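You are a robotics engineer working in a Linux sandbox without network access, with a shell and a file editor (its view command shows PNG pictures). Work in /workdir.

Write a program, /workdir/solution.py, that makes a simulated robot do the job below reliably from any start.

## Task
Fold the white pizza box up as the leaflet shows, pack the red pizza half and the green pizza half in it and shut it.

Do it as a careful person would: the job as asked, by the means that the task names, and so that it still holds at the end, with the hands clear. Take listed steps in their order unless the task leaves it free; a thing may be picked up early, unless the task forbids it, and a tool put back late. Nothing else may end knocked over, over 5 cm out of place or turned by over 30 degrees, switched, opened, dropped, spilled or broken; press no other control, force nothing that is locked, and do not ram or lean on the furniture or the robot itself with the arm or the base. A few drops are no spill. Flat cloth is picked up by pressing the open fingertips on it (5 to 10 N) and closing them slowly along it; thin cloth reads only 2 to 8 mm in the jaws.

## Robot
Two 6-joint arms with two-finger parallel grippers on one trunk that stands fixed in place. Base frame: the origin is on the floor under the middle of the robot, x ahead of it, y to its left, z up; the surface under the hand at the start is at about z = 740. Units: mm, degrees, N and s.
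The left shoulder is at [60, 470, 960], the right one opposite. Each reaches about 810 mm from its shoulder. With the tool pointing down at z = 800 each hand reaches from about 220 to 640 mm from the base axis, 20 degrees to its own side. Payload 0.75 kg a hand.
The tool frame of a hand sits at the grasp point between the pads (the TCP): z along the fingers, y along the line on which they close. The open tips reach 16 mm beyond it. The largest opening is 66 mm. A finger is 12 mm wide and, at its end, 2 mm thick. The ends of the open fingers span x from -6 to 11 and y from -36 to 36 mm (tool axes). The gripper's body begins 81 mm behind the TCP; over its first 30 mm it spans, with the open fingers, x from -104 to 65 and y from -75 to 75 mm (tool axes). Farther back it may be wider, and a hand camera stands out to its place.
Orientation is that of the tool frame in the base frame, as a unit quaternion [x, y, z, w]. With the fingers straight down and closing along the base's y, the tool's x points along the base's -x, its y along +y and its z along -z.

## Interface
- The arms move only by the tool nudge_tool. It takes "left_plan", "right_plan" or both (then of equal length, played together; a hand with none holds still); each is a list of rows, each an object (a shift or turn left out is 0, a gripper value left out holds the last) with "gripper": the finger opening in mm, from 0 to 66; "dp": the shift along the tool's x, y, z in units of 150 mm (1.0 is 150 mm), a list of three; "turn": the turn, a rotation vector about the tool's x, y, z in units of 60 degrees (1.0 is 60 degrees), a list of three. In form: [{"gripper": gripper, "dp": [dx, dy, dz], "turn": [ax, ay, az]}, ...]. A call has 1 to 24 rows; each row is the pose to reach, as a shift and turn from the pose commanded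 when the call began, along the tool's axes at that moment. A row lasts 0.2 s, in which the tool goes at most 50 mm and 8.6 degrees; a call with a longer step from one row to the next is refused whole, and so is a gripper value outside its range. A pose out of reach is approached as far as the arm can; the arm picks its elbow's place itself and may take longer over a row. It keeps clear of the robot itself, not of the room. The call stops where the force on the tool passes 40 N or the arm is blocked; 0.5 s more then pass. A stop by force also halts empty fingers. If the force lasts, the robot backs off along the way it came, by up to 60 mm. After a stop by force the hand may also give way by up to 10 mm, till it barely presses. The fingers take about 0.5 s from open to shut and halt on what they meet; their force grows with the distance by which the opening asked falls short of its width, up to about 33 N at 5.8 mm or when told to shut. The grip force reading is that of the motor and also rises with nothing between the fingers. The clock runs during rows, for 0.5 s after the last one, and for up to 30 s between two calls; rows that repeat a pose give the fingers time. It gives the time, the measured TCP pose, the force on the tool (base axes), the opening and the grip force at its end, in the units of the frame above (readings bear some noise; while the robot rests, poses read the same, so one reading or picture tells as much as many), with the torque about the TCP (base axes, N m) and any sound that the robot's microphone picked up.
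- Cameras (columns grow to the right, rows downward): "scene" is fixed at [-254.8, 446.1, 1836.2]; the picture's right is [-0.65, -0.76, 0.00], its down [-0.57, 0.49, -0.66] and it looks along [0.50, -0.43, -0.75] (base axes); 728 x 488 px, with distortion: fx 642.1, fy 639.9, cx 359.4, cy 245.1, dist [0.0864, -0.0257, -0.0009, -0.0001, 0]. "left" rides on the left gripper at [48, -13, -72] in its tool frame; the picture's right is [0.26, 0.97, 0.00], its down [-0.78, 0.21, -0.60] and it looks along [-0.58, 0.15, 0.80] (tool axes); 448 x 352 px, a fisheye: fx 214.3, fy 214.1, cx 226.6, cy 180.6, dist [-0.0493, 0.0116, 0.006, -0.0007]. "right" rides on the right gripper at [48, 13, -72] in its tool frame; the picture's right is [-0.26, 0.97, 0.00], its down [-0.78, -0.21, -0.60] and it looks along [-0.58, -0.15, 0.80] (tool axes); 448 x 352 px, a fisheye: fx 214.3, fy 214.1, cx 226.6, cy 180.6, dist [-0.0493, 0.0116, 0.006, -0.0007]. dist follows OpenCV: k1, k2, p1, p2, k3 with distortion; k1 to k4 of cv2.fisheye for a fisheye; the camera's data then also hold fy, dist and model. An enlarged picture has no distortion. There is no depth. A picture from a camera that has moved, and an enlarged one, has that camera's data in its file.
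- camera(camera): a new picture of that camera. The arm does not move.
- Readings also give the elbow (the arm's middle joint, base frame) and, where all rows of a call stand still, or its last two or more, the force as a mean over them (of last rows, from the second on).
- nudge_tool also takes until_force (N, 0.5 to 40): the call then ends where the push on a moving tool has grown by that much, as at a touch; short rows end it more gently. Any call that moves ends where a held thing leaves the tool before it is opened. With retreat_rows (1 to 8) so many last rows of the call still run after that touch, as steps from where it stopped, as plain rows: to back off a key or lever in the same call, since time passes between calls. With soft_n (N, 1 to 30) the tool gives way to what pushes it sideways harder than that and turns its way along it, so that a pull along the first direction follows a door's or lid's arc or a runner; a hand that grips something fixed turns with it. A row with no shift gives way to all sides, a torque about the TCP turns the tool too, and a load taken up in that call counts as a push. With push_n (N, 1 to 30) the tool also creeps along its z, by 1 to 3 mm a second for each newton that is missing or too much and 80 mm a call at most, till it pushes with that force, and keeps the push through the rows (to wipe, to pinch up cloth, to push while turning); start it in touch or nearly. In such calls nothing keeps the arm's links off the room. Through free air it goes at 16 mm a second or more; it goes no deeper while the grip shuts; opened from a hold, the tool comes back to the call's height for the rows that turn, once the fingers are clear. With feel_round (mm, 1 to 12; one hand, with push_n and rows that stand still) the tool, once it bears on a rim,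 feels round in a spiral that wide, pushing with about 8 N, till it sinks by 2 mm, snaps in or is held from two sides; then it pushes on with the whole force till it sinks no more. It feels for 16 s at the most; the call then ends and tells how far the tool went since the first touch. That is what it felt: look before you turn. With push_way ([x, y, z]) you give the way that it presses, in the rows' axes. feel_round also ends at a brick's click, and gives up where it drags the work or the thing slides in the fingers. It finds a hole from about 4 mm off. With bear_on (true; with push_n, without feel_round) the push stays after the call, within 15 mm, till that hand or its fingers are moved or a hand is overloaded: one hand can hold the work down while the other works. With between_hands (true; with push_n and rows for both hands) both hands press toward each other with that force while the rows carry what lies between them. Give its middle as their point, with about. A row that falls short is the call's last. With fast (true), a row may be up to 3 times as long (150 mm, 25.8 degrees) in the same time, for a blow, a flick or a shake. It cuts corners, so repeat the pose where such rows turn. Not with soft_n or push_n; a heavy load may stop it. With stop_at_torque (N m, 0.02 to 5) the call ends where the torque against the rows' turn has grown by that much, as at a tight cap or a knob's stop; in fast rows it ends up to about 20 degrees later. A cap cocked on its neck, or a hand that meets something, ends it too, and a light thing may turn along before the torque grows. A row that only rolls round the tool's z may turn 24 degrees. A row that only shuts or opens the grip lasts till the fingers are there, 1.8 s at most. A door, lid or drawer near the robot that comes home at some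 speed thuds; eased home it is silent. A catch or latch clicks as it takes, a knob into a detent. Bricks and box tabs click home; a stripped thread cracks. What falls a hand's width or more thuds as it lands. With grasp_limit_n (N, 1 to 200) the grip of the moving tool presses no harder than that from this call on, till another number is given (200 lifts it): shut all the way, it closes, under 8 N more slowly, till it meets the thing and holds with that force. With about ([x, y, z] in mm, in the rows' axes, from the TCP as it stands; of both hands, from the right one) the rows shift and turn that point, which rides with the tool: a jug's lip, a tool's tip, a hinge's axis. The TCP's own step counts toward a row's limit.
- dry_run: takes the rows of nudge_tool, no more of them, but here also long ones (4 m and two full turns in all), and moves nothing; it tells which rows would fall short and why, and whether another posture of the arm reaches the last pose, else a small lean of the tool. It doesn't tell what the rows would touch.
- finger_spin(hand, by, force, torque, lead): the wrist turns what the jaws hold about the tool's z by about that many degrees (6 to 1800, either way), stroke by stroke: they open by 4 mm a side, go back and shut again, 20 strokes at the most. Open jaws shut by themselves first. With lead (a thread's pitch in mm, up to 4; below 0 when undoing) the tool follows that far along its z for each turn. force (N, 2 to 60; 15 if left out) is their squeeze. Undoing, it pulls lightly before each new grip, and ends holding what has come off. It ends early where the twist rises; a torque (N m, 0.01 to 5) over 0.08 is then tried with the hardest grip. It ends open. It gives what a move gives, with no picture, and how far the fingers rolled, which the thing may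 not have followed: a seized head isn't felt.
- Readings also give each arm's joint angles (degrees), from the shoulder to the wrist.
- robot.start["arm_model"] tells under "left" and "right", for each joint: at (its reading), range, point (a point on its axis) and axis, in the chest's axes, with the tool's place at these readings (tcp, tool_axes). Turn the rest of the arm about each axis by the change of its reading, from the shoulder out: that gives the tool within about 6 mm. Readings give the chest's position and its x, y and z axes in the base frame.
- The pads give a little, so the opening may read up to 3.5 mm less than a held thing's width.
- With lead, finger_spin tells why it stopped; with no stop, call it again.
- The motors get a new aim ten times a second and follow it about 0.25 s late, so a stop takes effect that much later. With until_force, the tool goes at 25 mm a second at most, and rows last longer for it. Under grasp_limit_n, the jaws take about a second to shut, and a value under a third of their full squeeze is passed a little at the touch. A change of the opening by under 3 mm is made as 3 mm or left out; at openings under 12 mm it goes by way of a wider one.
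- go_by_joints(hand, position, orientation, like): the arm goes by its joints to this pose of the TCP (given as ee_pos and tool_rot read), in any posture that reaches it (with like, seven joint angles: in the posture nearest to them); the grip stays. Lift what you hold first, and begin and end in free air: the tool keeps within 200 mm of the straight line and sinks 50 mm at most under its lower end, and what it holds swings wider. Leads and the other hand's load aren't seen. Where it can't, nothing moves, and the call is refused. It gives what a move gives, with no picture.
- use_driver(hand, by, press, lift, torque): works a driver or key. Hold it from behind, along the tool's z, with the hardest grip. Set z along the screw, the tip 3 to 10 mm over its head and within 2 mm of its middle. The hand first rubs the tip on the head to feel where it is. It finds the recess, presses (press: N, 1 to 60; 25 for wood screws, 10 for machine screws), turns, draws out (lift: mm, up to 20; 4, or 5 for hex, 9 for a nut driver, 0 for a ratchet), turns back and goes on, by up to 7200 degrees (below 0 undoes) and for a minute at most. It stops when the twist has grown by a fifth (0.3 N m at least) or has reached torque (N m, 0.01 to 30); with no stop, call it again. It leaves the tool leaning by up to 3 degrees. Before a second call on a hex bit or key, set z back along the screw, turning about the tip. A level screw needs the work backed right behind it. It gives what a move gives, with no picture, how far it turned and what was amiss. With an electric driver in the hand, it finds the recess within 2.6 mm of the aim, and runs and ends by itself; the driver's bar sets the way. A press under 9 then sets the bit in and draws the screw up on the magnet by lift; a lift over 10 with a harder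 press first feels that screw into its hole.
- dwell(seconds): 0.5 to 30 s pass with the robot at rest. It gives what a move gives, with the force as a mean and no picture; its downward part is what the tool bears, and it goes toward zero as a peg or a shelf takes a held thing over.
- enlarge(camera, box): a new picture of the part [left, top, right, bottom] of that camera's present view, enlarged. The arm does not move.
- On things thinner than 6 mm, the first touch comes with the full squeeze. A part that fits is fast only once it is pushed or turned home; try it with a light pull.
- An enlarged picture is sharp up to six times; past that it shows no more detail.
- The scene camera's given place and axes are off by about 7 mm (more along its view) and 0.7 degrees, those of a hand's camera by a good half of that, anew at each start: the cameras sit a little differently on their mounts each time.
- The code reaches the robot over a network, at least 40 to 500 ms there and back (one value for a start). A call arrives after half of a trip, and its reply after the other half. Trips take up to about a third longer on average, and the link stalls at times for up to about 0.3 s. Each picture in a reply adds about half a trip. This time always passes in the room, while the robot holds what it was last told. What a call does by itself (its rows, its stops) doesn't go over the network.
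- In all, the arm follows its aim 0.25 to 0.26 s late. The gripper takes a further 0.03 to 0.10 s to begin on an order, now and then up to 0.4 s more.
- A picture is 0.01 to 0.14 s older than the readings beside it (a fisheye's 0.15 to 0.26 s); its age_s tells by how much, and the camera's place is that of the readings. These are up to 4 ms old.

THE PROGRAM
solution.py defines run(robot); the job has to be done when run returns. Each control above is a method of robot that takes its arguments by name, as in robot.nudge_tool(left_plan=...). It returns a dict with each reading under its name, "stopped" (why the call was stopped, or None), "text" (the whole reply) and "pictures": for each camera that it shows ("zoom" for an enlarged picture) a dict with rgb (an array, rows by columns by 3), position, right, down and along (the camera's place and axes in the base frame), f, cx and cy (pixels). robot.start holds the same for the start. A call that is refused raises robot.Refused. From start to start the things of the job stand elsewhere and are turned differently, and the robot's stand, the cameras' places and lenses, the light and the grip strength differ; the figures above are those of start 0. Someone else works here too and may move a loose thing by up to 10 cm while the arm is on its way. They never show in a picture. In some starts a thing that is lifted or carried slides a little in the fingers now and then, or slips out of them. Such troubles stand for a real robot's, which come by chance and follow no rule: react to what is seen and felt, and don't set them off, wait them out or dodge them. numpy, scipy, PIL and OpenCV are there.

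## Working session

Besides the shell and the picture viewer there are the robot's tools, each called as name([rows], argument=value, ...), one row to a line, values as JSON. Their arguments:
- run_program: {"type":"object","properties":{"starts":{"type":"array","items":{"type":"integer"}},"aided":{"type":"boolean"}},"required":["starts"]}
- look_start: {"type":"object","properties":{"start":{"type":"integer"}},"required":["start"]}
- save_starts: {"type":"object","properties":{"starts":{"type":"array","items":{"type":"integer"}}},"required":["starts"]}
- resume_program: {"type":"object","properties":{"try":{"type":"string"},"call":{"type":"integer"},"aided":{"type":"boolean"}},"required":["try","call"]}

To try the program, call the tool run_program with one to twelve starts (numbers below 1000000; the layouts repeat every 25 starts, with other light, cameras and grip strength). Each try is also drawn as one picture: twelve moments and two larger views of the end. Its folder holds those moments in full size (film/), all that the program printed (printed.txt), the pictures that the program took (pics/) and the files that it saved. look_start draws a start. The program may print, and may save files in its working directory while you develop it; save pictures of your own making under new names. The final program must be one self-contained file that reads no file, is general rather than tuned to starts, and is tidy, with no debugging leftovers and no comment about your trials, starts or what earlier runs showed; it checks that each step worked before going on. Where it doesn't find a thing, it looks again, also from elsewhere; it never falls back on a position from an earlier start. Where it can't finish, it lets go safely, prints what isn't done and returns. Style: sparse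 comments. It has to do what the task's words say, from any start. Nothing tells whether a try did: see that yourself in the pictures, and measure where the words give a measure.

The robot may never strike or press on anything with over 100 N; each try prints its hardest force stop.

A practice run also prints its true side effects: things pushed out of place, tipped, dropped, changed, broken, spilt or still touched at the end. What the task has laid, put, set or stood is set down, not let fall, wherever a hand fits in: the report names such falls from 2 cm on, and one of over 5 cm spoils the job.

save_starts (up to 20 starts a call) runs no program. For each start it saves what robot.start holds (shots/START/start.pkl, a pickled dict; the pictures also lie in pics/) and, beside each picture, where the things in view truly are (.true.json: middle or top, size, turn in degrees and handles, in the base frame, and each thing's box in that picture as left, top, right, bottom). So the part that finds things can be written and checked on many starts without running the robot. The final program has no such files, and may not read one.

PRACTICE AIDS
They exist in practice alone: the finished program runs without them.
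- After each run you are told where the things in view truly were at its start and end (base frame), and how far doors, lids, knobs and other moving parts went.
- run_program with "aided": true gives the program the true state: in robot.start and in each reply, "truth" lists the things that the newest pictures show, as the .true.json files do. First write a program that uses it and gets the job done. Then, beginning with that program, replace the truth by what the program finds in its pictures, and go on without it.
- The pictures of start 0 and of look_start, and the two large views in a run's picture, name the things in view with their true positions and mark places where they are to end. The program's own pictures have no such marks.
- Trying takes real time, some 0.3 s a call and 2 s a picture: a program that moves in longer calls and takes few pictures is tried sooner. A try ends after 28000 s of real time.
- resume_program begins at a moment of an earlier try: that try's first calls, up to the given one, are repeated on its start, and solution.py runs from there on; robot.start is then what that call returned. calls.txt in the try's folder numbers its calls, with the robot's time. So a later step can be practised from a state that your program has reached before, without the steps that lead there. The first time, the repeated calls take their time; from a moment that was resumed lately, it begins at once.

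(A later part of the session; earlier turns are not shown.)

```bash
cd /workdir && cat mk && cat dev/head.py dev/model.py
```

```text
#!/bin/sh
cd /workdir/dev; F=""; for n in head model arm vision cal "$@"; do F="$F $n.py"; done; cat $F > ../solution.py; python3 -m py_compile ../solution.py
"""Folds the pizza box as its leaflet shows, packs both pizza halves in it and shuts it."""
import cv2
import numpy as np
from scipy.ndimage import map_coordinates
from scipy.optimize import least_squares
from scipy.spatial.transform import Rotation

HANDS = ('left', 'right')
TABLE = 740.0
UP = np.array([0.0, 0.0, 1.0])


class Failed(Exception):
    pass


# ---------------------------------------------------------------- geometry
def unit(v):
    v = np.asarray(v, float)
    return v / np.linalg.norm(v, axis=-1, keepdims=True)


def rot(v):
    angle = np.sqrt(v[0] ** 2 + v[1] ** 2 + v[2] ** 2)
    if angle < 1e-12:
        return np.eye(3)
    x, y, z = v[0] / angle, v[1] / angle, v[2] / angle
    K = np.array([[0, -z, y], [z, 0, -x], [-y, x, 0]])
    return np.eye(3) + np.sin(angle) * K + (1 - np.cos(angle)) * K @ K


def rotvec(R):
    return Rotation.from_matrix(R).as_rotvec()


def pose(p, R):
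    T = np.eye(4)
    T[:3, :3], T[:3, 3] = R, p
    return T


def inv(T):
    return pose(-T[:3, :3].T @ T[:3, 3], T[:3, :3].T)


def apply(T, points):
    return np.asarray(points, float) @ T[:3, :3].T + T[:3, 3]


def small(x):
    """The pose of a shift in mm and a rotation vector in degrees."""
    return pose(x[:3], rot(np.radians(x[3:6])))


def gap(A, B):
    """Shift (mm) and turn (degrees) from A to B, in the outer axes."""
    return np.r_[B[:3, 3] - A[:3, 3], np.degrees(rotvec(B[:3, :3] @ A[:3, :3].T))]


def shifted(T, by):
    return pose(T[:3, 3] + by, T[:3, :3])


def blend(A, B, t):
    return pose(A[:3, 3] + (B[:3, 3] - A[:3, 3]) * t, A[:3, :3] @ rot(rotvec(A[:3, :3].T @ B[:3, :3]) * t))


def planar(x, y, yaw):
    return pose([x, y, TABLE], rot(UP * np.radians(yaw)))


def frame(z, y):
    z = unit(z)
    y = unit(np.asarray(y, float) - z * np.dot(y, z))
    return np.column_stack([np.cross(y, z), y, z])


def sind(a):
    return np.sin(np.radians(a))


def cosd(a):
    return np.cos(np.radians(a))


# ---------------------------------------------------------------- the box
# Box frame: origin on the table under the middle of the base, +Y to the front wall, +X to the left side.
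CARD = 3.0


def mirrored(points):
    return [(-x, y) for x, y in points[::-1]]


def whole(half):
    return half + mirrored(half)


def blank_panels():
    """Name -> (parent, point on the crease, way from the crease into the panel, outline when flat)."""
    panels = {
        'base': (None, (0, 0), (0, 0), whole([(76.5, -69), (76.5, 69)])),
        'front': ('base', (0, 69), (0, 1), whole([(76.5, 69), (77.8, 75), (77.8, 114)])),
        'top': ('front', (0, 114), (0, 1), whole([(73.5, 114), (73.5, 121)])),
        'inner': ('top', (0, 121), (0, 1), whole([(73.5, 121), (70.6, 164.3), (59, 164.3), (57, 167.3),
                                                  (26, 167.3), (24, 164.3)])),
        'back': ('base', (0, -69), (0, -1), whole([(76.5, -114), (76.5, -69)])),
        'lid': ('back', (0, -114), (0, -1), whole([(72.5, -242), (72.5, -114)])),
        'flap': ('lid', (0, -242), (0, -1), whole([(55.7, -278.7), (67, -242)])),
    }
    pairs = {
        'side': ('base', (76.5, 0), (1, 0), [(76.5, -66), (121.2, -66), (121.2, 66), (76.5, 66)]),
        'fear': ('side', (0, 66), (0, 1), [(79.6, 66), (119.5, 66), (119.5, 105), (109.5, 125), (79.6, 125)]),
        'bear': ('side', (0, -66), (0, -1), [(79.6, -117.6), (109.5, -117.6), (119.5, -98), (119.5, -66), (79.6, -66)]),
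        'wing': ('lid', (72.2, 0), (1, 0), [(72.2, -235.3), (108.9, -221), (108.9, -160.6), (101.5, -146.5),
                                            (93.5, -134.5), (86.5, -126.5), (79, -122), (72.2, -120.8)]),
    }
    for name, (parent, (x, y), (u, v), outline) in pairs.items():
        paired = parent == 'side'
        panels[name + 'L'] = (parent + 'L' * paired, (x, y), (u, v), outline)
        panels[name + 'R'] = (parent + 'R' * paired, (-x, y), (-u, v), mirrored(outline))
    return panels


PANELS = blank_panels()
NAMES = list(PANELS)
HINGES = NAMES[1:]
SLOTS = [[(x, 61), (x, 65.6), (x + 36, 65.6), (x + 36, 61)] for x in (-59.5, 23.5)]


def panel_poses(angles):
    """Each panel's map from the flat blank's middle plane to the box frame."""
    poses = {'base': pose([0, 0, CARD / 2], np.eye(3))}
    for name in HINGES:
        parent, (x, y), (u, v), _ = PANELS[name]
        R = rot(np.array([v, -u, 0.0]) * np.radians(angles.get(name, 0.0)))
        poses[name] = poses[parent] @ pose(np.array([x, y, 0.0]) - R @ [x, y, 0.0], R)
    return poses


def within(outline, xy):
    inside = np.zeros(len(xy), bool)
    for (x0, y0), (x1, y1) in zip(outline, outline[1:] + outline[:1]):
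        if y0 != y1:
            inside ^= ((y0 > xy[:, 1]) != (y1 > xy[:, 1])) & (xy[:, 0] < x0 + (xy[:, 1] - y0) * (x1 - x0) / (y1 - y0))
    return inside


def edge_samples(spacing=4.0):
    """Points along all outlines: panel, place, outward normal and whether the edge is a crease."""
    rows = []
    for k, name in enumerate(NAMES):
        for outline in [PANELS[name][3]] + (SLOTS if name == 'base' else []):
            for a, b in zip(outline, outline[1:] + outline[:1]):
                a, b = np.array(a, float), np.array(b, float)
                n = int(round(np.linalg.norm(b - a) / spacing))
                out = unit([b[1] - a[1], a[0] - b[0]])
                rows += [(k, *(a + (b - a) * (i + .5) / n), *out) for i in range(n)]
    rows = np.array(rows)
    beyond = rows[:, 1:3] + .8 * rows[:, 3:5]
    crease = np.any([within(PANELS[n][3], beyond) & (rows[:, 0] != k) for k, n in enumerate(NAMES)], axis=0)
    flat = np.zeros((len(rows), 1))
    return rows[:, 0].astype(int), np.hstack([rows[:, 1:3], flat]), np.hstack([rows[:, 3:5], flat]), crease


EDGE_PANEL, EDGE_AT, EDGE_OUT, EDGE_CREASE = edge_samples()
```

```bash
cd /workdir && cat dev/arm.py dev/cal.py dev/dbg.py dev/e5.py
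```

```text
# ---------------------------------------------------------------- the arms
TIP = np.array([3.4, 0.0, 16.5])                        # middle of the shut fingertips, tool axes
FRICTION = np.array([.29, .58, .36, .13, .10, .27])     # degrees by which each joint trails its aim
SAG = np.array([0, .135, .135, 0, 0, 0])                # degrees per N m of the arm's own weight


def block(x, y, z):
    return np.array([(a, b, c) for a in x for b in y for c in z], float)


def hand_parts(width, side):
    """Convex hulls that cover the gripper, in tool axes."""
    finger = np.vstack([block((-1.6, 8.4), (0, 2.5), [16.5]), block((-25, 19), (5.5, 25), [-40]),
                        block((-27, 30), (7, 26), (-48, -60)), block((-20, 20), (7, 26), [-78])])
    finger[:, 1] += width / 2
    return [finger, finger * [1, -1, 1], block((-22, 22), (-75, 75), (-76, -106)),
            block((38, 66), (-13 * side - 14, -13 * side + 14), (-71, -95)), block((-36, 32), (-24, 24), (-100, -215)),
            np.vstack([block((-62, -100), (-23, 23), [-100]), block((-30, -114), (-23, 23), (-118, -142))])]


class Arm:
    """An arm's kinematics, with what has been learned of its joint offsets and its camera's mount."""

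    def __init__(self, hand, start):
        model = start['arm_model'][hand]
        self.hand, self.side = hand, 1 if hand == 'left' else -1
        self.used = [k for k, axis in enumerate(model['axis']) if np.any(axis)]
        chest = pose(start['chest position'], np.array(start['chest axes']).T)
        self.zero = np.array(model['at'])[self.used]
        self.limits = np.array(model['range'])[self.used]
        self.points = apply(chest, np.array(model['point'])[self.used])
        self.axes = unit(np.array(model['axis'])[self.used] @ chest[:3, :3].T)
        self.tool = chest @ pose(model['tcp'], Rotation.from_matrix(np.array(model['tool_axes']).T).as_matrix())
        self.offsets, self.base, self.mount, self.bias = np.zeros(6), np.zeros(3), np.zeros(6), np.zeros(6)
        self.update(start)
        self.aim, self.goal, self.way = self.read, self.read, np.zeros(6)

    def update(self, reply):
        self.read = pose(reply[self.hand + '_ee_pos'], Rotation.from_quat(reply[self.hand + '_tool_rot']).as_matrix())
        self.q = np.array(reply[self.hand + '_joint angles'])[self.used]
        self.width = reply[self.hand + '_width']
        self.force = np.array(reply[self.hand + '_force'])

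    def forward(self, q):
        """The tool's pose, each joint's axis and a point on it."""
        R, p = np.eye(3), np.zeros(3)
        axes, points = [], []
        for angle, axis, point in zip(np.radians(q - self.zero), self.axes, self.points):
            axes.append(R @ axis)
            points.append(R @ point + p)
            R = R @ rot(axis * angle)
            p = points[-1] - R @ point
        return pose(p, R) @ self.tool, np.array(axes), np.array(points)

    def jacobian(self, q):
        T, axes, points = self.forward(q)
        return T, np.vstack([np.cross(axes, T[:3, 3] - points).T * np.pi / 180, axes.T])

    def solve(self, target, q):
        """Joint angles for a pose, found from q on, and how far they miss it."""
        weight = np.array([1, 1, 1, 4, 4, 4.0])
        for _ in range(40):
            T, J = self.jacobian(q)
            miss, J = gap(T, target) * weight, J * weight[:, None]
            step = np.linalg.solve(J.T @ J + .02 * np.eye(6), J.T @ miss)
            if abs(step).max() < .01:
                break
            q = np.clip(q + step * min(1, 12 / abs(step).max()), *self.limits.T)
        return q, np.linalg.norm(miss)

    def joints_for(self, target, q):
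        """The joint readings at which the tool truly is at the target."""
        q, miss = self.solve(shifted(target, -self.base), q + self.offsets)
        return q - self.offsets, miss

    def error(self, q):
        """The map from where the tool is read to where it is."""
        return shifted(self.forward(q + self.offsets)[0], self.base) @ inv(self.forward(q)[0])

    def sag(self, q):
        T, axes, points = self.forward(q)
        loads = [(8, 1, .4 * points[1] + .6 * points[2]), (7, 2, .45 * points[2] + .55 * points[4]),
                 (8, 5, apply(T, [-10, 0, -120]))]
        torque = [sum(w * axes[j] @ np.cross(at - points[j], UP) for w, k, at in loads if k >= j) for j in range(6)]
        return SAG * torque / 1000 + self.bias

    @property
    def true(self):
        return self.error(self.q) @ self.read

    @property
    def tip(self):
        return apply(self.true, TIP)

    def parts(self, q=None, width=None):
        """Convex hulls that cover the gripper and the links, in the base frame."""
        T, _, points = self.forward((self.q if q is None else q) + self.offsets)
        hulls = [apply(T, part) for part in hand_parts(self.width if width is None else width, self.side)]
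        cube = block((-1, 1), (-1, 1), (-1, 1))
        for a, b, radius in ((1, 2, 42), (2, 4, 32)):
            hulls.append(np.vstack([points[a] + radius * cube, points[b] + radius * cube]))
        return [hull + self.base for hull in hulls]


def tool_at(point, R, finger=0.0):
    """The tool's pose that puts a fingertip (so far along the tool's y from the middle) at a point."""
    return pose(point - R @ (TIP + [0, finger, 0]), R)


class Robot:
    """Moves the hands to true poses, making up for the joints' offsets, sag and friction."""

    def __init__(self, robot):
        self.robot = robot
        self.arms = {hand: Arm(hand, robot.start) for hand in HANDS}
        self.left, self.right = self.arms.values()
        self.heard = ''

    def call(self, name, **arguments):
        reply = getattr(self.robot, name)(**arguments)
        if 'left_ee_pos' in reply:
            for arm in self.arms.values():
                arm.update(reply)
        self.heard += ' '.join(line for line in reply['text'].splitlines() if 'sound' in line or 'heard' in line)
        return reply

    def other(self, arm):
        return self.right if arm is self.left else self.left

    def swing(self, arm, target):
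        """A long way through free air; it also makes the commanded pose known again."""
        q, _ = arm.joints_for(target, posture(arm, target))
        aim = arm.forward(q + arm.sag(q))[0]
        self.call('go_by_joints', hand=arm.hand, position=aim[:3, 3].tolist(), like=np.insert(q, 2, 0).tolist(),
                  orientation=Rotation.from_matrix(aim[:3, :3]).as_quat().tolist())
        arm.aim, arm.goal = aim, target

    def aims(self, arm, poses):
        """Poses to command so that the tool passes through the given ones."""
        q = arm.solve(arm.read, arm.q)[0]
        way = np.clip((arm.solve(arm.aim, q)[0] - q - arm.sag(q)) / FRICTION, -1, 1)
        aims = []
        for target in poses:
            ahead, miss = arm.joints_for(target, q)
            if miss > 3:
                raise Failed(f'the {arm.hand} hand does not reach {target[:3, 3].round()}')
            way = np.clip(way + (ahead - q) / .07, -1, 1)
            q = ahead
            aims.append(arm.forward(q + arm.sag(q) + FRICTION * way)[0])
        return aims

    def move(self, paths, grip=None, step=30.0, rest=0, **options):
        """Takes each arm of paths through its poses, together. Tells whether it went all the way."""
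        paths = {arm: path if isinstance(path, list) else [path] for arm, path in paths.items()}
        poses = {arm: [] for arm in paths}
        last = {arm: arm.goal for arm in paths}
        for k in range(max(map(len, paths.values()))):
            ahead = {arm: path[min(k, len(path) - 1)] for arm, path in paths.items()}
            gaps = np.array([gap(last[arm], ahead[arm]) for arm in paths])
            count = int(max(np.linalg.norm(gaps[:, :3], axis=1).max() / step,
                            np.linalg.norm(gaps[:, 3:], axis=1).max() / 5.5)) + 1
            for arm in paths:
                poses[arm] += [blend(last[arm], ahead[arm], (i + 1) / count) for i in range(count)]
            last = ahead
        aims = {arm: self.aims(arm, poses[arm] + poses[arm][-1:] * rest) for arm in paths}
        for first in range(0, len(aims[next(iter(aims))]), 24):
            plans = {}
            for arm in paths:
                steps = [inv(arm.aim) @ aim for aim in aims[arm][first:first + 24]]
                rows = [{'dp': (D[:3, 3] / 150).tolist(), 'turn': (np.degrees(rotvec(D[:3, :3])) / 60).tolist()}
                        for D in steps]
                if grip and arm in grip:
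                    rows[0]['gripper'] = float(grip[arm])
                plans[arm.hand + '_plan'] = rows
            reply = self.call('nudge_tool', **plans, **options)
            if reply['stopped']:
                print('stopped:', reply['stopped'])
                for arm in paths:
                    arm.aim, arm.goal = arm.read, arm.true
                return False
            for arm in paths:
                arm.aim = aims[arm][first:first + 24][-1]
        for arm in paths:
            arm.goal = last[arm]
        return True

    def reach(self, paths, grip=None, within=1.2, **options):
        """A move through free air that is corrected till the fingertips are where they should be."""
        for attempt in range(4):
            before = {arm: arm.q for arm in paths}
            if not self.move(paths, grip, **options):
                return False
            off = {}
            for arm in paths:
                q = arm.solve(arm.read, arm.q)[0]
                wanted = arm.joints_for(arm.goal, q)[0]
                moved = abs(q - before[arm]) > .15
                arm.bias += np.clip(wanted - q, -.4, .4) * np.where(moved, .5, .35) * [1, 1, 1, .5, 1, .5]
                arm.bias = np.clip(arm.bias, -1.5, 1.5)
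                off[arm] = np.linalg.norm(arm.tip - apply(arm.goal, TIP))
            paths, grip = {arm: arm.goal for arm in paths if off[arm] > within}, None
            if not paths:
                break
        return True


def posture(arm, target):
    """A first guess of the joint angles for a pose, with the elbow up and the wrist bent downward."""
    wrist = apply(target, [0, 0, -200]) - arm.points[1]
    q = np.array([-arm.side * np.degrees(np.arctan2(wrist[1], wrist[0])), 20, 100, 0, 50, 0])
    guesses = [arm.solve(target, q + [0, 0, 0, 0, 0, roll]) for roll in (0, -100, 100)]
    return min(guesses, key=lambda g: g[1] + 5 * (g[0][4] < 0) + abs(g[0][5]) / 100)[0]


# ---------------------------------------------------------------- looking
def hand_view(bot, arm, slack=(.7, .2)):
    picture = bot.call('camera', camera=arm.hand)['pictures'][arm.hand]
    view = View(picture, arm.error(arm.q), slack)
    view.pose = view.pose @ small(arm.mount)
    view.hide(arm.parts()[:3] + bot.other(arm).parts())
    return view


def tilted(lean, y):
    """Tool axes with the fingers leaning by these angles toward x and y, and closing along about y."""
    return frame([np.tan(np.radians(lean[0])), np.tan(np.radians(lean[1])), -1], y)


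def calibrate(bot, box):
    """Learns both arms' offsets from pictures of the flat blank, taken in several postures."""
    seen = {arm: [] for arm in bot.arms.values()}
    mounts = {arm: [] for arm in seen}
    for lean_x, lean_y, roll, x, y, height in ((5, 20, 45, -20, 130, 140), (-15, 30, 85, 0, 120, 95),
                                               (25, 25, 10, -30, 120, 80), (5, 28, 125, 20, 115, 85),
                                               (0, 8, 80, -30, 125, 60)):
        targets = {arm: tool_at(box.pose[:3, 3] + box.pose[:3, :3] @ [x, arm.side * y - 50, height],
                                tilted((lean_x, -arm.side * lean_y), [arm.side * sind(roll), cosd(roll), 0]))
                   for arm in seen}
        bot.move(targets, rest=2)
        for arm in seen:
            view = hand_view(bot, arm, slack=(15, 4))
            mounts[arm].append(fit_mount(view, arm))
            aim_camera(box, view)
            fit = fit_box(box.copy(), [view], {}, (10, 8, 6, 4, 3, 2, 2))
            print(arm.hand, fit.share(), mounts[arm][-1][0])
            if fit.share()[0] > .6 and fit.share()[1] > 100:
                seen[arm].append((arm.q, view.given, view.pose, fit.information[-6:, -6:]))
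    arms = list(seen)
    spread = np.r_[20, 20, 3, np.tile(np.r_[1, .4, .5, 2.5, 2, 2.5, 2.5, 2.5, 2.5, MOUNT_SPREAD], 2)]
    floor = np.diag(np.repeat([.4, .1], 3) ** 2)

    def misfits(x):
        moved = box.pose @ small([x[0], x[1], 0, 0, 0, x[2]]) @ inv(box.pose)
        out = [x / spread]
        for arm, values in zip(arms, x[3:].reshape(2, -1)):
            arm.offsets, arm.base, arm.mount = np.split(values, [6, 9])
            for q, given, found, information in seen[arm]:
                miss = gap(arm.error(q) @ given @ small(arm.mount), moved @ found)
                out.append(np.linalg.solve(np.linalg.cholesky(np.linalg.inv(information + 1e-3 * np.eye(6)) + floor), miss))
            for mount, information in mounts[arm]:
                out.append(np.linalg.cholesky(information / len(mounts[arm]) + 1e-3 * np.eye(6)).T @ (arm.mount - mount))
        return np.concatenate(out)

    result = least_squares(misfits, np.zeros(len(spread)), loss='soft_l1', f_scale=2)
    print('calibration', np.sqrt(np.mean(misfits(result.x) ** 2)), result.x)
    box.pose = box.pose @ small([result.x[0], result.x[1], 0, 0, 0, result.x[2]])
    for arm in arms:
        arm.goal = arm.true


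import pickle
np.set_printoptions(precision=1, suppress=True, linewidth=220)
SHORT={'lid':'lid','right lid wing':'wingR','left lid wing':'wingL','inner wall':'inner','wall top':'top','lid flap':'flap','front wall':'front','back wall':'back','right back ear':'bearR','left back ear':'bearL','right front ear':'fearR','left front ear':'fearL','left side':'sideL','right side':'sideR'}
def truth_box(tr,box=None):
    box=box.copy() if box else Box(np.eye(4)); box.known=[]
    for x in tr or []:
        if x['name']=='white pizza box':
            box.pose=planar(*x['centre'][:2],x['yaw']-180); box.tilt=x['tilt']; box.z=x['centre'][2]; box.known.append('base')
        elif x['name'][16:] in SHORT and 'now' in x: box.angles[SHORT[x['name'][16:]]]=x['now']; box.known.append(SHORT[x['name'][16:]])
    return box
def overlay(view,box,name,scale=2):
    im=cv2.resize(view.rgb.astype(np.uint8)[...,::-1],None,fx=scale,fy=scale,interpolation=cv2.INTER_CUBIC)
    c,_=cv2.findContours(cv2.resize(view.hidden,None,fx=scale,fy=scale),cv2.RETR_LIST,cv2.CHAIN_APPROX_SIMPLE); cv2.drawContours(im,c,-1,(255,120,0),1)
    own,_,uv,n,faint=box.edges(view)
    for p,f in zip(uv,faint): cv2.circle(im,tuple(int(round(v)) for v in (p+.5)*scale-.5),1,(0,140,255) if f else (0,255,0),-1)
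    if name: cv2.imwrite(name,im)
    return im
def save_state(bot,**k):
    return dict(arms={h:{n:getattr(a,n) for n in ('offsets','base','mount','bias','aim','goal','zero','limits','points','axes','tool','used')} for h,a in bot.arms.items()},**k)

def run(robot):
    bot=Robot(robot); L,R=bot.left,bot.right
    box=truth_box(robot.start['truth'])
    for a in (L,R): bot.swing(a,tool_at(apply(box.pose,[-20,a.side*170-50,200]),tilted((0,-15*a.side),[a.side,1,0])))
    calibrate(bot,box)
    for a in (L,R):
        v=hand_view(bot,a); overlay(v,box,f'ov_{a.hand}.png')
    rng=np.random.default_rng(0)
    for i in range(16):
        T={a:tool_at(apply(box.pose,[rng.uniform(-100,100),a.side*rng.uniform(110,150)-30,rng.uniform(25,80)]),tilted((rng.uniform(-10,20),-a.side*rng.uniform(15,35)),[a.side,rng.uniform(0,.5),0])) if i%2==0 else shifted(a.goal,rng.uniform(-8,8,3)) for a in (L,R)}
        bot.reach(T,within=99); e=[a.tip-apply(a.goal,TIP) for a in (L,R)]; t0=robot.dwell(seconds=.5)['clock']
        bot.reach(T); print(i,*e,'->',*[a.tip-apply(a.goal,TIP) for a in (L,R)],'%.1f'%(robot.dwell(seconds=.5)['clock']-t0),L.bias,R.bias,L.sag(L.q)-L.bias)
    for a in (L,R):
        p=apply(box.pose,[0,a.side*90-40,12]); Rt=tilted((0,-a.side*25),[a.side,0,0])
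        bot.reach({a:tool_at(p,Rt)},grip={a:0})
        for z in (8,4,0,-4,-8):
            bot.move({a:tool_at(apply(box.pose,[0,a.side*90-40,z]),Rt)}); print(z,apply(inv(box.pose),a.tip),a.force)
        bot.move({a:tool_at(p+[0,0,50],Rt)})
```

```bash
cd /workdir && cat dev/vision.py; ls; ls runs
```

```text
# ---------------------------------------------------------------- pictures
def sample(image, uv):
    return map_coordinates(image, [uv[..., 1], uv[..., 0]], order=1, mode='nearest')


class View:
    """A picture, its camera's pose, and the pixels that the robot itself hides."""

    def __init__(self, picture, place=None, slack=(7.0, .7)):
        self.data, self.slack = picture, slack
        self.rgb = picture['rgb'].astype(np.float32)
        axes = np.array([picture['right'], picture['down'], picture['along']]).T
        self.given = pose(picture['position'], Rotation.from_matrix(axes).as_matrix())
        self.pose = self.given if place is None else place @ self.given
        self.pale = cv2.GaussianBlur(self.rgb.min(axis=2), (0, 0), .7) + 12
        self.height, self.width = self.pale.shape
        self.hidden = np.zeros(self.pale.shape, np.uint8)
        if picture.get('model') == 'fisheye':
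            rows, columns = np.indices(self.pale.shape)
            self.hidden[np.hypot(columns - picture['cx'], rows - picture['cy']) > 1.0 * picture['f']] = 1

    def project(self, points, at=None):
        data, at = self.data, self.pose if at is None else at
        x, y, z = np.moveaxis((points - at[:3, 3]) @ at[:3, :3], -1, 0)
        if data.get('model') == 'fisheye':
            r = np.hypot(x, y) + 1e-9
            angle = np.arctan2(r, z)
            scale = angle * np.polyval([*data['dist'][::-1], 1], np.minimum(angle, 1.3) ** 2) / r
            x, y = x * scale, y * scale
        else:
            x, y = x / np.maximum(z, 1), y / np.maximum(z, 1)
            if data.get('model') == 'radial':
                k1, k2, p1, p2, k3 = data['dist']
                r2 = np.minimum(x * x + y * y, 1.5)
                scale = 1 + r2 * (k1 + r2 * (k2 + r2 * k3))
                x, y = (x * scale + 2 * p1 * x * y + p2 * (r2 + 2 * x * x),
                        y * scale + 2 * p2 * x * y + p1 * (r2 + 2 * y * y))
        return np.stack([data['f'] * x + data['cx'], data.get('fy', data['f']) * y + data['cy']], -1)

    def hide(self, hulls, margin=3):
        mask = np.zeros_like(self.hidden)
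        for hull in hulls:
            points = np.vstack([t * hull[:, None] + (1 - t) * hull for t in (.25, .5)]).reshape(-1, 3)
            ahead = unit(points - self.pose[:3, 3]) @ self.pose[:3, 2] > .15
            if ahead.sum() > 2:
                cv2.fillConvexPoly(mask, cv2.convexHull(self.project(points[ahead]).round().astype(np.int32)), 1)
        self.hidden |= cv2.dilate(mask, np.ones((2 * margin + 1,) * 2, np.uint8))

    def shows(self, uv):
        u, v = np.moveaxis(uv.round().astype(int), -1, 0)
        inside = (u > 2) & (u < self.width - 3) & (v > 2) & (v < self.height - 3)
        return inside & (self.hidden[v.clip(0, self.height - 1), u.clip(0, self.width - 1)] == 0)

    def normals(self, points, along, out, at=None):
        """The pixels of edge points and the edges' outward normals in the picture."""
        uv = self.project(points, at)
        n = unit(self.project(points + .3 * along, at) - uv + 1e-9)[:, ::-1] * [1, -1]
        return uv, n * np.sign(((self.project(points + .3 * out, at) - uv) * n).sum(1))[:, None]


def find_edges(image, uv, n, reach, either=False):
    """How far out along each normal the picture falls from bright to dark, and how steeply."""
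    s = np.arange(-reach - 1, reach + 1.1, .5)
    profile = sample(image, uv[:, None] + s[:, None] * n[:, None])
    fall = (profile[:, :-2] - profile[:, 2:]) / np.maximum(profile[:, :-2], profile[:, 2:]) ** .5
    fall = fall / profile.max(1)[:, None] ** .5
    fall = np.where(np.reshape(either, (-1, 1)), abs(fall), fall)
    s = s[1:-1]
    k = np.argmax(np.minimum(fall, .25 + .3 * fall) * np.exp(-.7 * (s / reach) ** 2), 1).clip(1, len(s) - 2)
    a, b, c = (fall[np.arange(len(k)), k + i] for i in (-1, 0, 1))
    return s[k] + .5 * np.clip(.5 * (a - c) / np.minimum(a - 2 * b + c, -1e-6), -1, 1), b


def finger_edges(width):
    """Points on the fingers' outline as their own camera sees it, with tangents and outward ways."""
    lines = [((-1.4, 0, 16.5), (8.2, 0, 16.5), 8, (0, -1, 1)), ((-1.4, 0, 16.5), (-13.8, 3.4, -18.5), 14, (-1, -1, 0)),
             ((8.2, 2.8, 16.5), (14.3, 15.5, -13.5), 14, (1, 1, .3))]
    rows = np.array([(np.add(a, np.subtract(b, a) * t) + [0, width / 2, 0], unit(np.subtract(b, a)), out)
                     for a, b, count, out in lines for t in np.linspace(.12, .88, count)])
    return np.moveaxis(np.vstack([rows, rows * [1, -1, 1]]), 1, 0)


def fit_mount(view, arm):
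    """How the hand camera sits on its mount, from the fingers' outline: estimate and information matrix."""
    points, along, out = finger_edges(arm.width)
    mount = inv(arm.read) @ view.given
    dark = 1000 / (cv2.GaussianBlur(view.rgb.max(axis=2), (0, 0), .6) + 25)
    coarse = np.log(cv2.GaussianBlur(dark, (0, 0), 1.5))
    shifts = np.stack(np.meshgrid(*[np.arange(-24, 25, 2)] * 2), -1).reshape(-1, 1, 2)
    options = []
    for depth in range(-15, 16, 3):
        uv, n = view.normals(points, along, out, mount @ small([0, 0, depth, 0, 0, 0]))
        score = np.clip(sample(coarse, uv + shifts - 3 * n) - sample(coarse, uv + shifts + 3 * n), -.3, .4).sum(1)
        options.append((score.max(), [*(-.47 * shifts[score.argmax(), 0]), depth, 0, 0, 0]))
    x = np.array(max(options)[1], float)
    bright = -1000 / dark
    prior = np.diag(1 / MOUNT_SPREAD ** 2)
    for reach in (6, 4, 3, 2, 2):
        uv, n = view.normals(points, along, out, mount @ small(x))
        d, strength = find_edges(bright - bright.min() + 20, uv, n, reach)
        J = np.stack([((view.project(points, mount @ small(x + .01 * e)) - uv) * n).sum(1) / .01 for e in np.eye(6)], 1)
        w = (strength > .02) / (1 + (d / (.25 * reach)) ** 2)
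        information = J.T @ (J * w[:, None])
        x = x + np.linalg.solve(information + prior, J.T @ (w * d) - prior @ x)
    return x, information


MOUNT_SPREAD = np.array([3, 3, 6, .25, .25, .25])


class Box:
    """Where the box stands and how far each crease is folded, in degrees."""

    def __init__(self, place, angles=None):
        self.pose = place
        self.angles = dict.fromkeys(HINGES, 0.0) | (angles or {})

    def copy(self, **angles):
        return Box(self.pose.copy(), self.angles | angles)

    def panels(self):
        return {name: self.pose @ T for name, T in panel_poses(self.angles).items()}

    def at(self, name, x, y, inside=0.0):
        """Where a point of the flat blank is now, in the box frame."""
        return apply(panel_poses(self.angles)[name], [x, y, inside])

    def covers(self, eye, points, panels, own, nearer):
        """Whether the sight line to each point meets another panel, before the point or anywhere."""
        met = np.zeros(len(points), bool)
        for k, name in enumerate(NAMES):
            local = inv(panels[name])
            e, p = apply(local, eye), apply(local, points)
            face = np.sign(e[2]) * CARD / 2
            t = (e[2] - face) / np.where(abs(e[2] - p[:, 2]) < 1e-6, 1e-6, e[2] - p[:, 2])
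            test = np.flatnonzero((t > 0) & (own != k) & ~met & ((t < .995) | (not nearer)))
            met[test] = within(PANELS[name][3], (e + t[test, None] * (p[test] - e))[:, :2])
        return met

    def edges(self, view):
        """The edge points that a view should show: panel, place, pixel, normal, and whether card lies behind."""
        panels, eye = self.panels(), view.pose[:3, 3]
        T = np.array([panels[name] for name in NAMES])[EDGE_PANEL]
        points = np.einsum('nij,nj->ni', T[:, :3, :3], EDGE_AT) + T[:, :3, 3]
        out, normal = np.einsum('nij,nj->ni', T[:, :3, :3], EDGE_OUT), T[:, :3, 2]
        along, sight = np.cross(normal, out), unit(eye - points)
        facing = (normal * sight).sum(1)
        aside = unit(np.cross(along, sight))
        aside *= np.sign((aside * out).sum(1))[:, None]
        points = points + CARD / 2 * np.where(EDGE_CREASE[:, None], aside, normal * np.sign(facing)[:, None])
        uv, n = view.normals(points, along, out)
        keep = view.shows(uv) & (abs(facing) > .12) & ((points - eye) @ view.pose[:3, 2] > 10)
        own, points, uv, n, aside, out, sight, crease = (
            a[keep] for a in (EDGE_PANEL, points, uv, n, aside, out, sight, EDGE_CREASE))
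        pixel = np.linalg.norm(points - eye, axis=1)[:, None] / view.data['f']
        backed = self.covers(eye, points + aside * (.5 + pixel), panels, own, False)
        keep = ~self.covers(eye, points - aside * pixel, panels, own, True) & ~(backed & crease)
        keep &= ~self.covers(eye, points + aside * .3, panels, own, True)
        faint = backed & (CARD * (out * sight).sum(1) < .7 * pixel[:, 0])
        return own[keep], points[keep], uv[keep], n[keep], faint[keep]


def lineage(name):
    return [] if name == 'base' else [name] + lineage(PANELS[name][0])


MOVES = np.array([[hinge in lineage(name) for hinge in HINGES] for name in NAMES])


def fit_box(box, views, spread, reaches=(8, 6, 4, 3, 2, 2)):
    """Fits the box and the cameras to the pictures' edges.

    spread says how unsure the box is: 'shift', 'turn', 'lift', 'tilt' and the creases by name.
    Gives each view's share of matching edge points and the information matrix of all unknowns.
    """
    loose = [spread.get(k, .01) for k in ('shift', 'shift', 'lift', 'tilt', 'tilt', 'turn', *HINGES)]
    size = len(loose)
    prior = np.diag(1 / np.r_[loose, np.repeat([view.slack for view in views], 3)] ** 2)
    x = np.zeros(len(prior))
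    for reach in reaches:
        panels = box.panels()
        creases = [(panels[h][:3, :3] @ [PANELS[h][2][1], -PANELS[h][2][0], 0], apply(panels[h], [*PANELS[h][1], 0]))
                   for h in HINGES]
        rows, found, weights, owners = [], [], [], []
        for k, view in enumerate(views):
            own, points, uv, n, faint = box.edges(view)
            zoom = max(1.0, view.data['f'] / np.linalg.norm(box.pose[:3, 3] - view.pose[:3, 3]) / 1.3)
            d, strength = find_edges(view.pale, uv, n, round(reach * zoom), faint)
            G = np.stack([((view.project(points + .1 * e) - uv) * n).sum(1) / .1 for e in np.eye(3)], 1)
            J = np.zeros((len(d), len(x)))
            J[:, :3], J[:, 3:6] = G, np.radians(np.cross(points - box.pose[:3, 3], G))
            for j, (axis, origin) in enumerate(creases):
                J[:, 6 + j] = MOVES[own, j] * np.radians(np.cross(points - origin, G) @ axis)
            J[:, size + 6 * k:size + 6 * k + 6] = -np.hstack([G, np.radians(np.cross(points - view.pose[:3, 3], G))])
            good = (strength * zoom ** .5 > np.where(faint, .03, .06)) & view.shows(uv + d[:, None] * n)
            rows.append(J / zoom), found.append(d / zoom), weights.append(good * np.where(faint, .3, 1.0))
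            owners.append(np.c_[own, np.full(len(d), k), faint])
        J, d, weight, step = np.vstack(rows), np.concatenate(found), np.concatenate(weights), np.zeros(len(x))
        for _ in range(4):
            w = weight / (1 + ((d - J @ step) / (.22 * reach)) ** 2)
            information = J.T @ (J * w[:, None])
            step = np.linalg.solve(information + prior, J.T @ (w * d) - prior @ x)
        x += step
        box.pose = pose(box.pose[:3, 3] + step[:3], rot(np.radians(step[3:6])) @ box.pose[:3, :3])
        for name, change in zip(HINGES, step[6:size]):
            box.angles[name] += change
        for view, change in zip(views, step[size:].reshape(-1, 6)):
            view.pose = pose(view.pose[:3, 3] + change[:3], rot(np.radians(change[3:])) @ view.pose[:3, :3])
    return Fit(np.vstack(owners), (weight > 0) & (abs(d - J @ step) < 1.0), information, prior)


class Fit:
    def __init__(self, owners, matches, information, prior):
        self.panel, self.view, self.clear = owners[:, 0], owners[:, 1], owners[:, 2] == 0
        self.matches, self.information = matches, information
        self.spread = dict(zip(['x', 'y', 'z', 'roll', 'pitch', 'turn'] + HINGES,
                               np.sqrt(np.diag(np.linalg.inv(information + prior)))))

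    def share(self, *names):
        """The share of the clear edge points of these panels that the pictures bear out, and their number."""
        chosen = self.clear & np.isin(self.panel, [NAMES.index(name) for name in names or NAMES])
        return self.matches[chosen].sum() / max(chosen.sum(), 1), chosen.sum()


def aim_camera(box, view, span=7):
    """Turns the camera of a view, by up to span degrees, till the box's edges fall on the picture's."""
    _, points, uv, n, faint = box.edges(view)
    points, n = points[~faint], n[~faint]
    coarse = np.log(cv2.GaussianBlur(view.pale, (0, 0), 2))
    grid = np.arange(-span, span + .1)
    poses = [view.pose @ small([0, 0, 0, a, b, c]) for a in grid for b in grid for c in (-.6 * span, 0, .6 * span)]
    uv = np.array([view.project(points, at) for at in poses])
    score = np.clip(sample(coarse, uv - 3 * n) - sample(coarse, uv + 3 * n), 0, .6) * view.shows(uv)
    view.pose = poses[score.sum(1).argmax()]
__pycache__
dev
last
mk
pics
runs
shots
solution.py
start0
tmp
003_start5
004_start9
005_start11
005_start17
006_start11
007_start11
007_start3
008_start11
```

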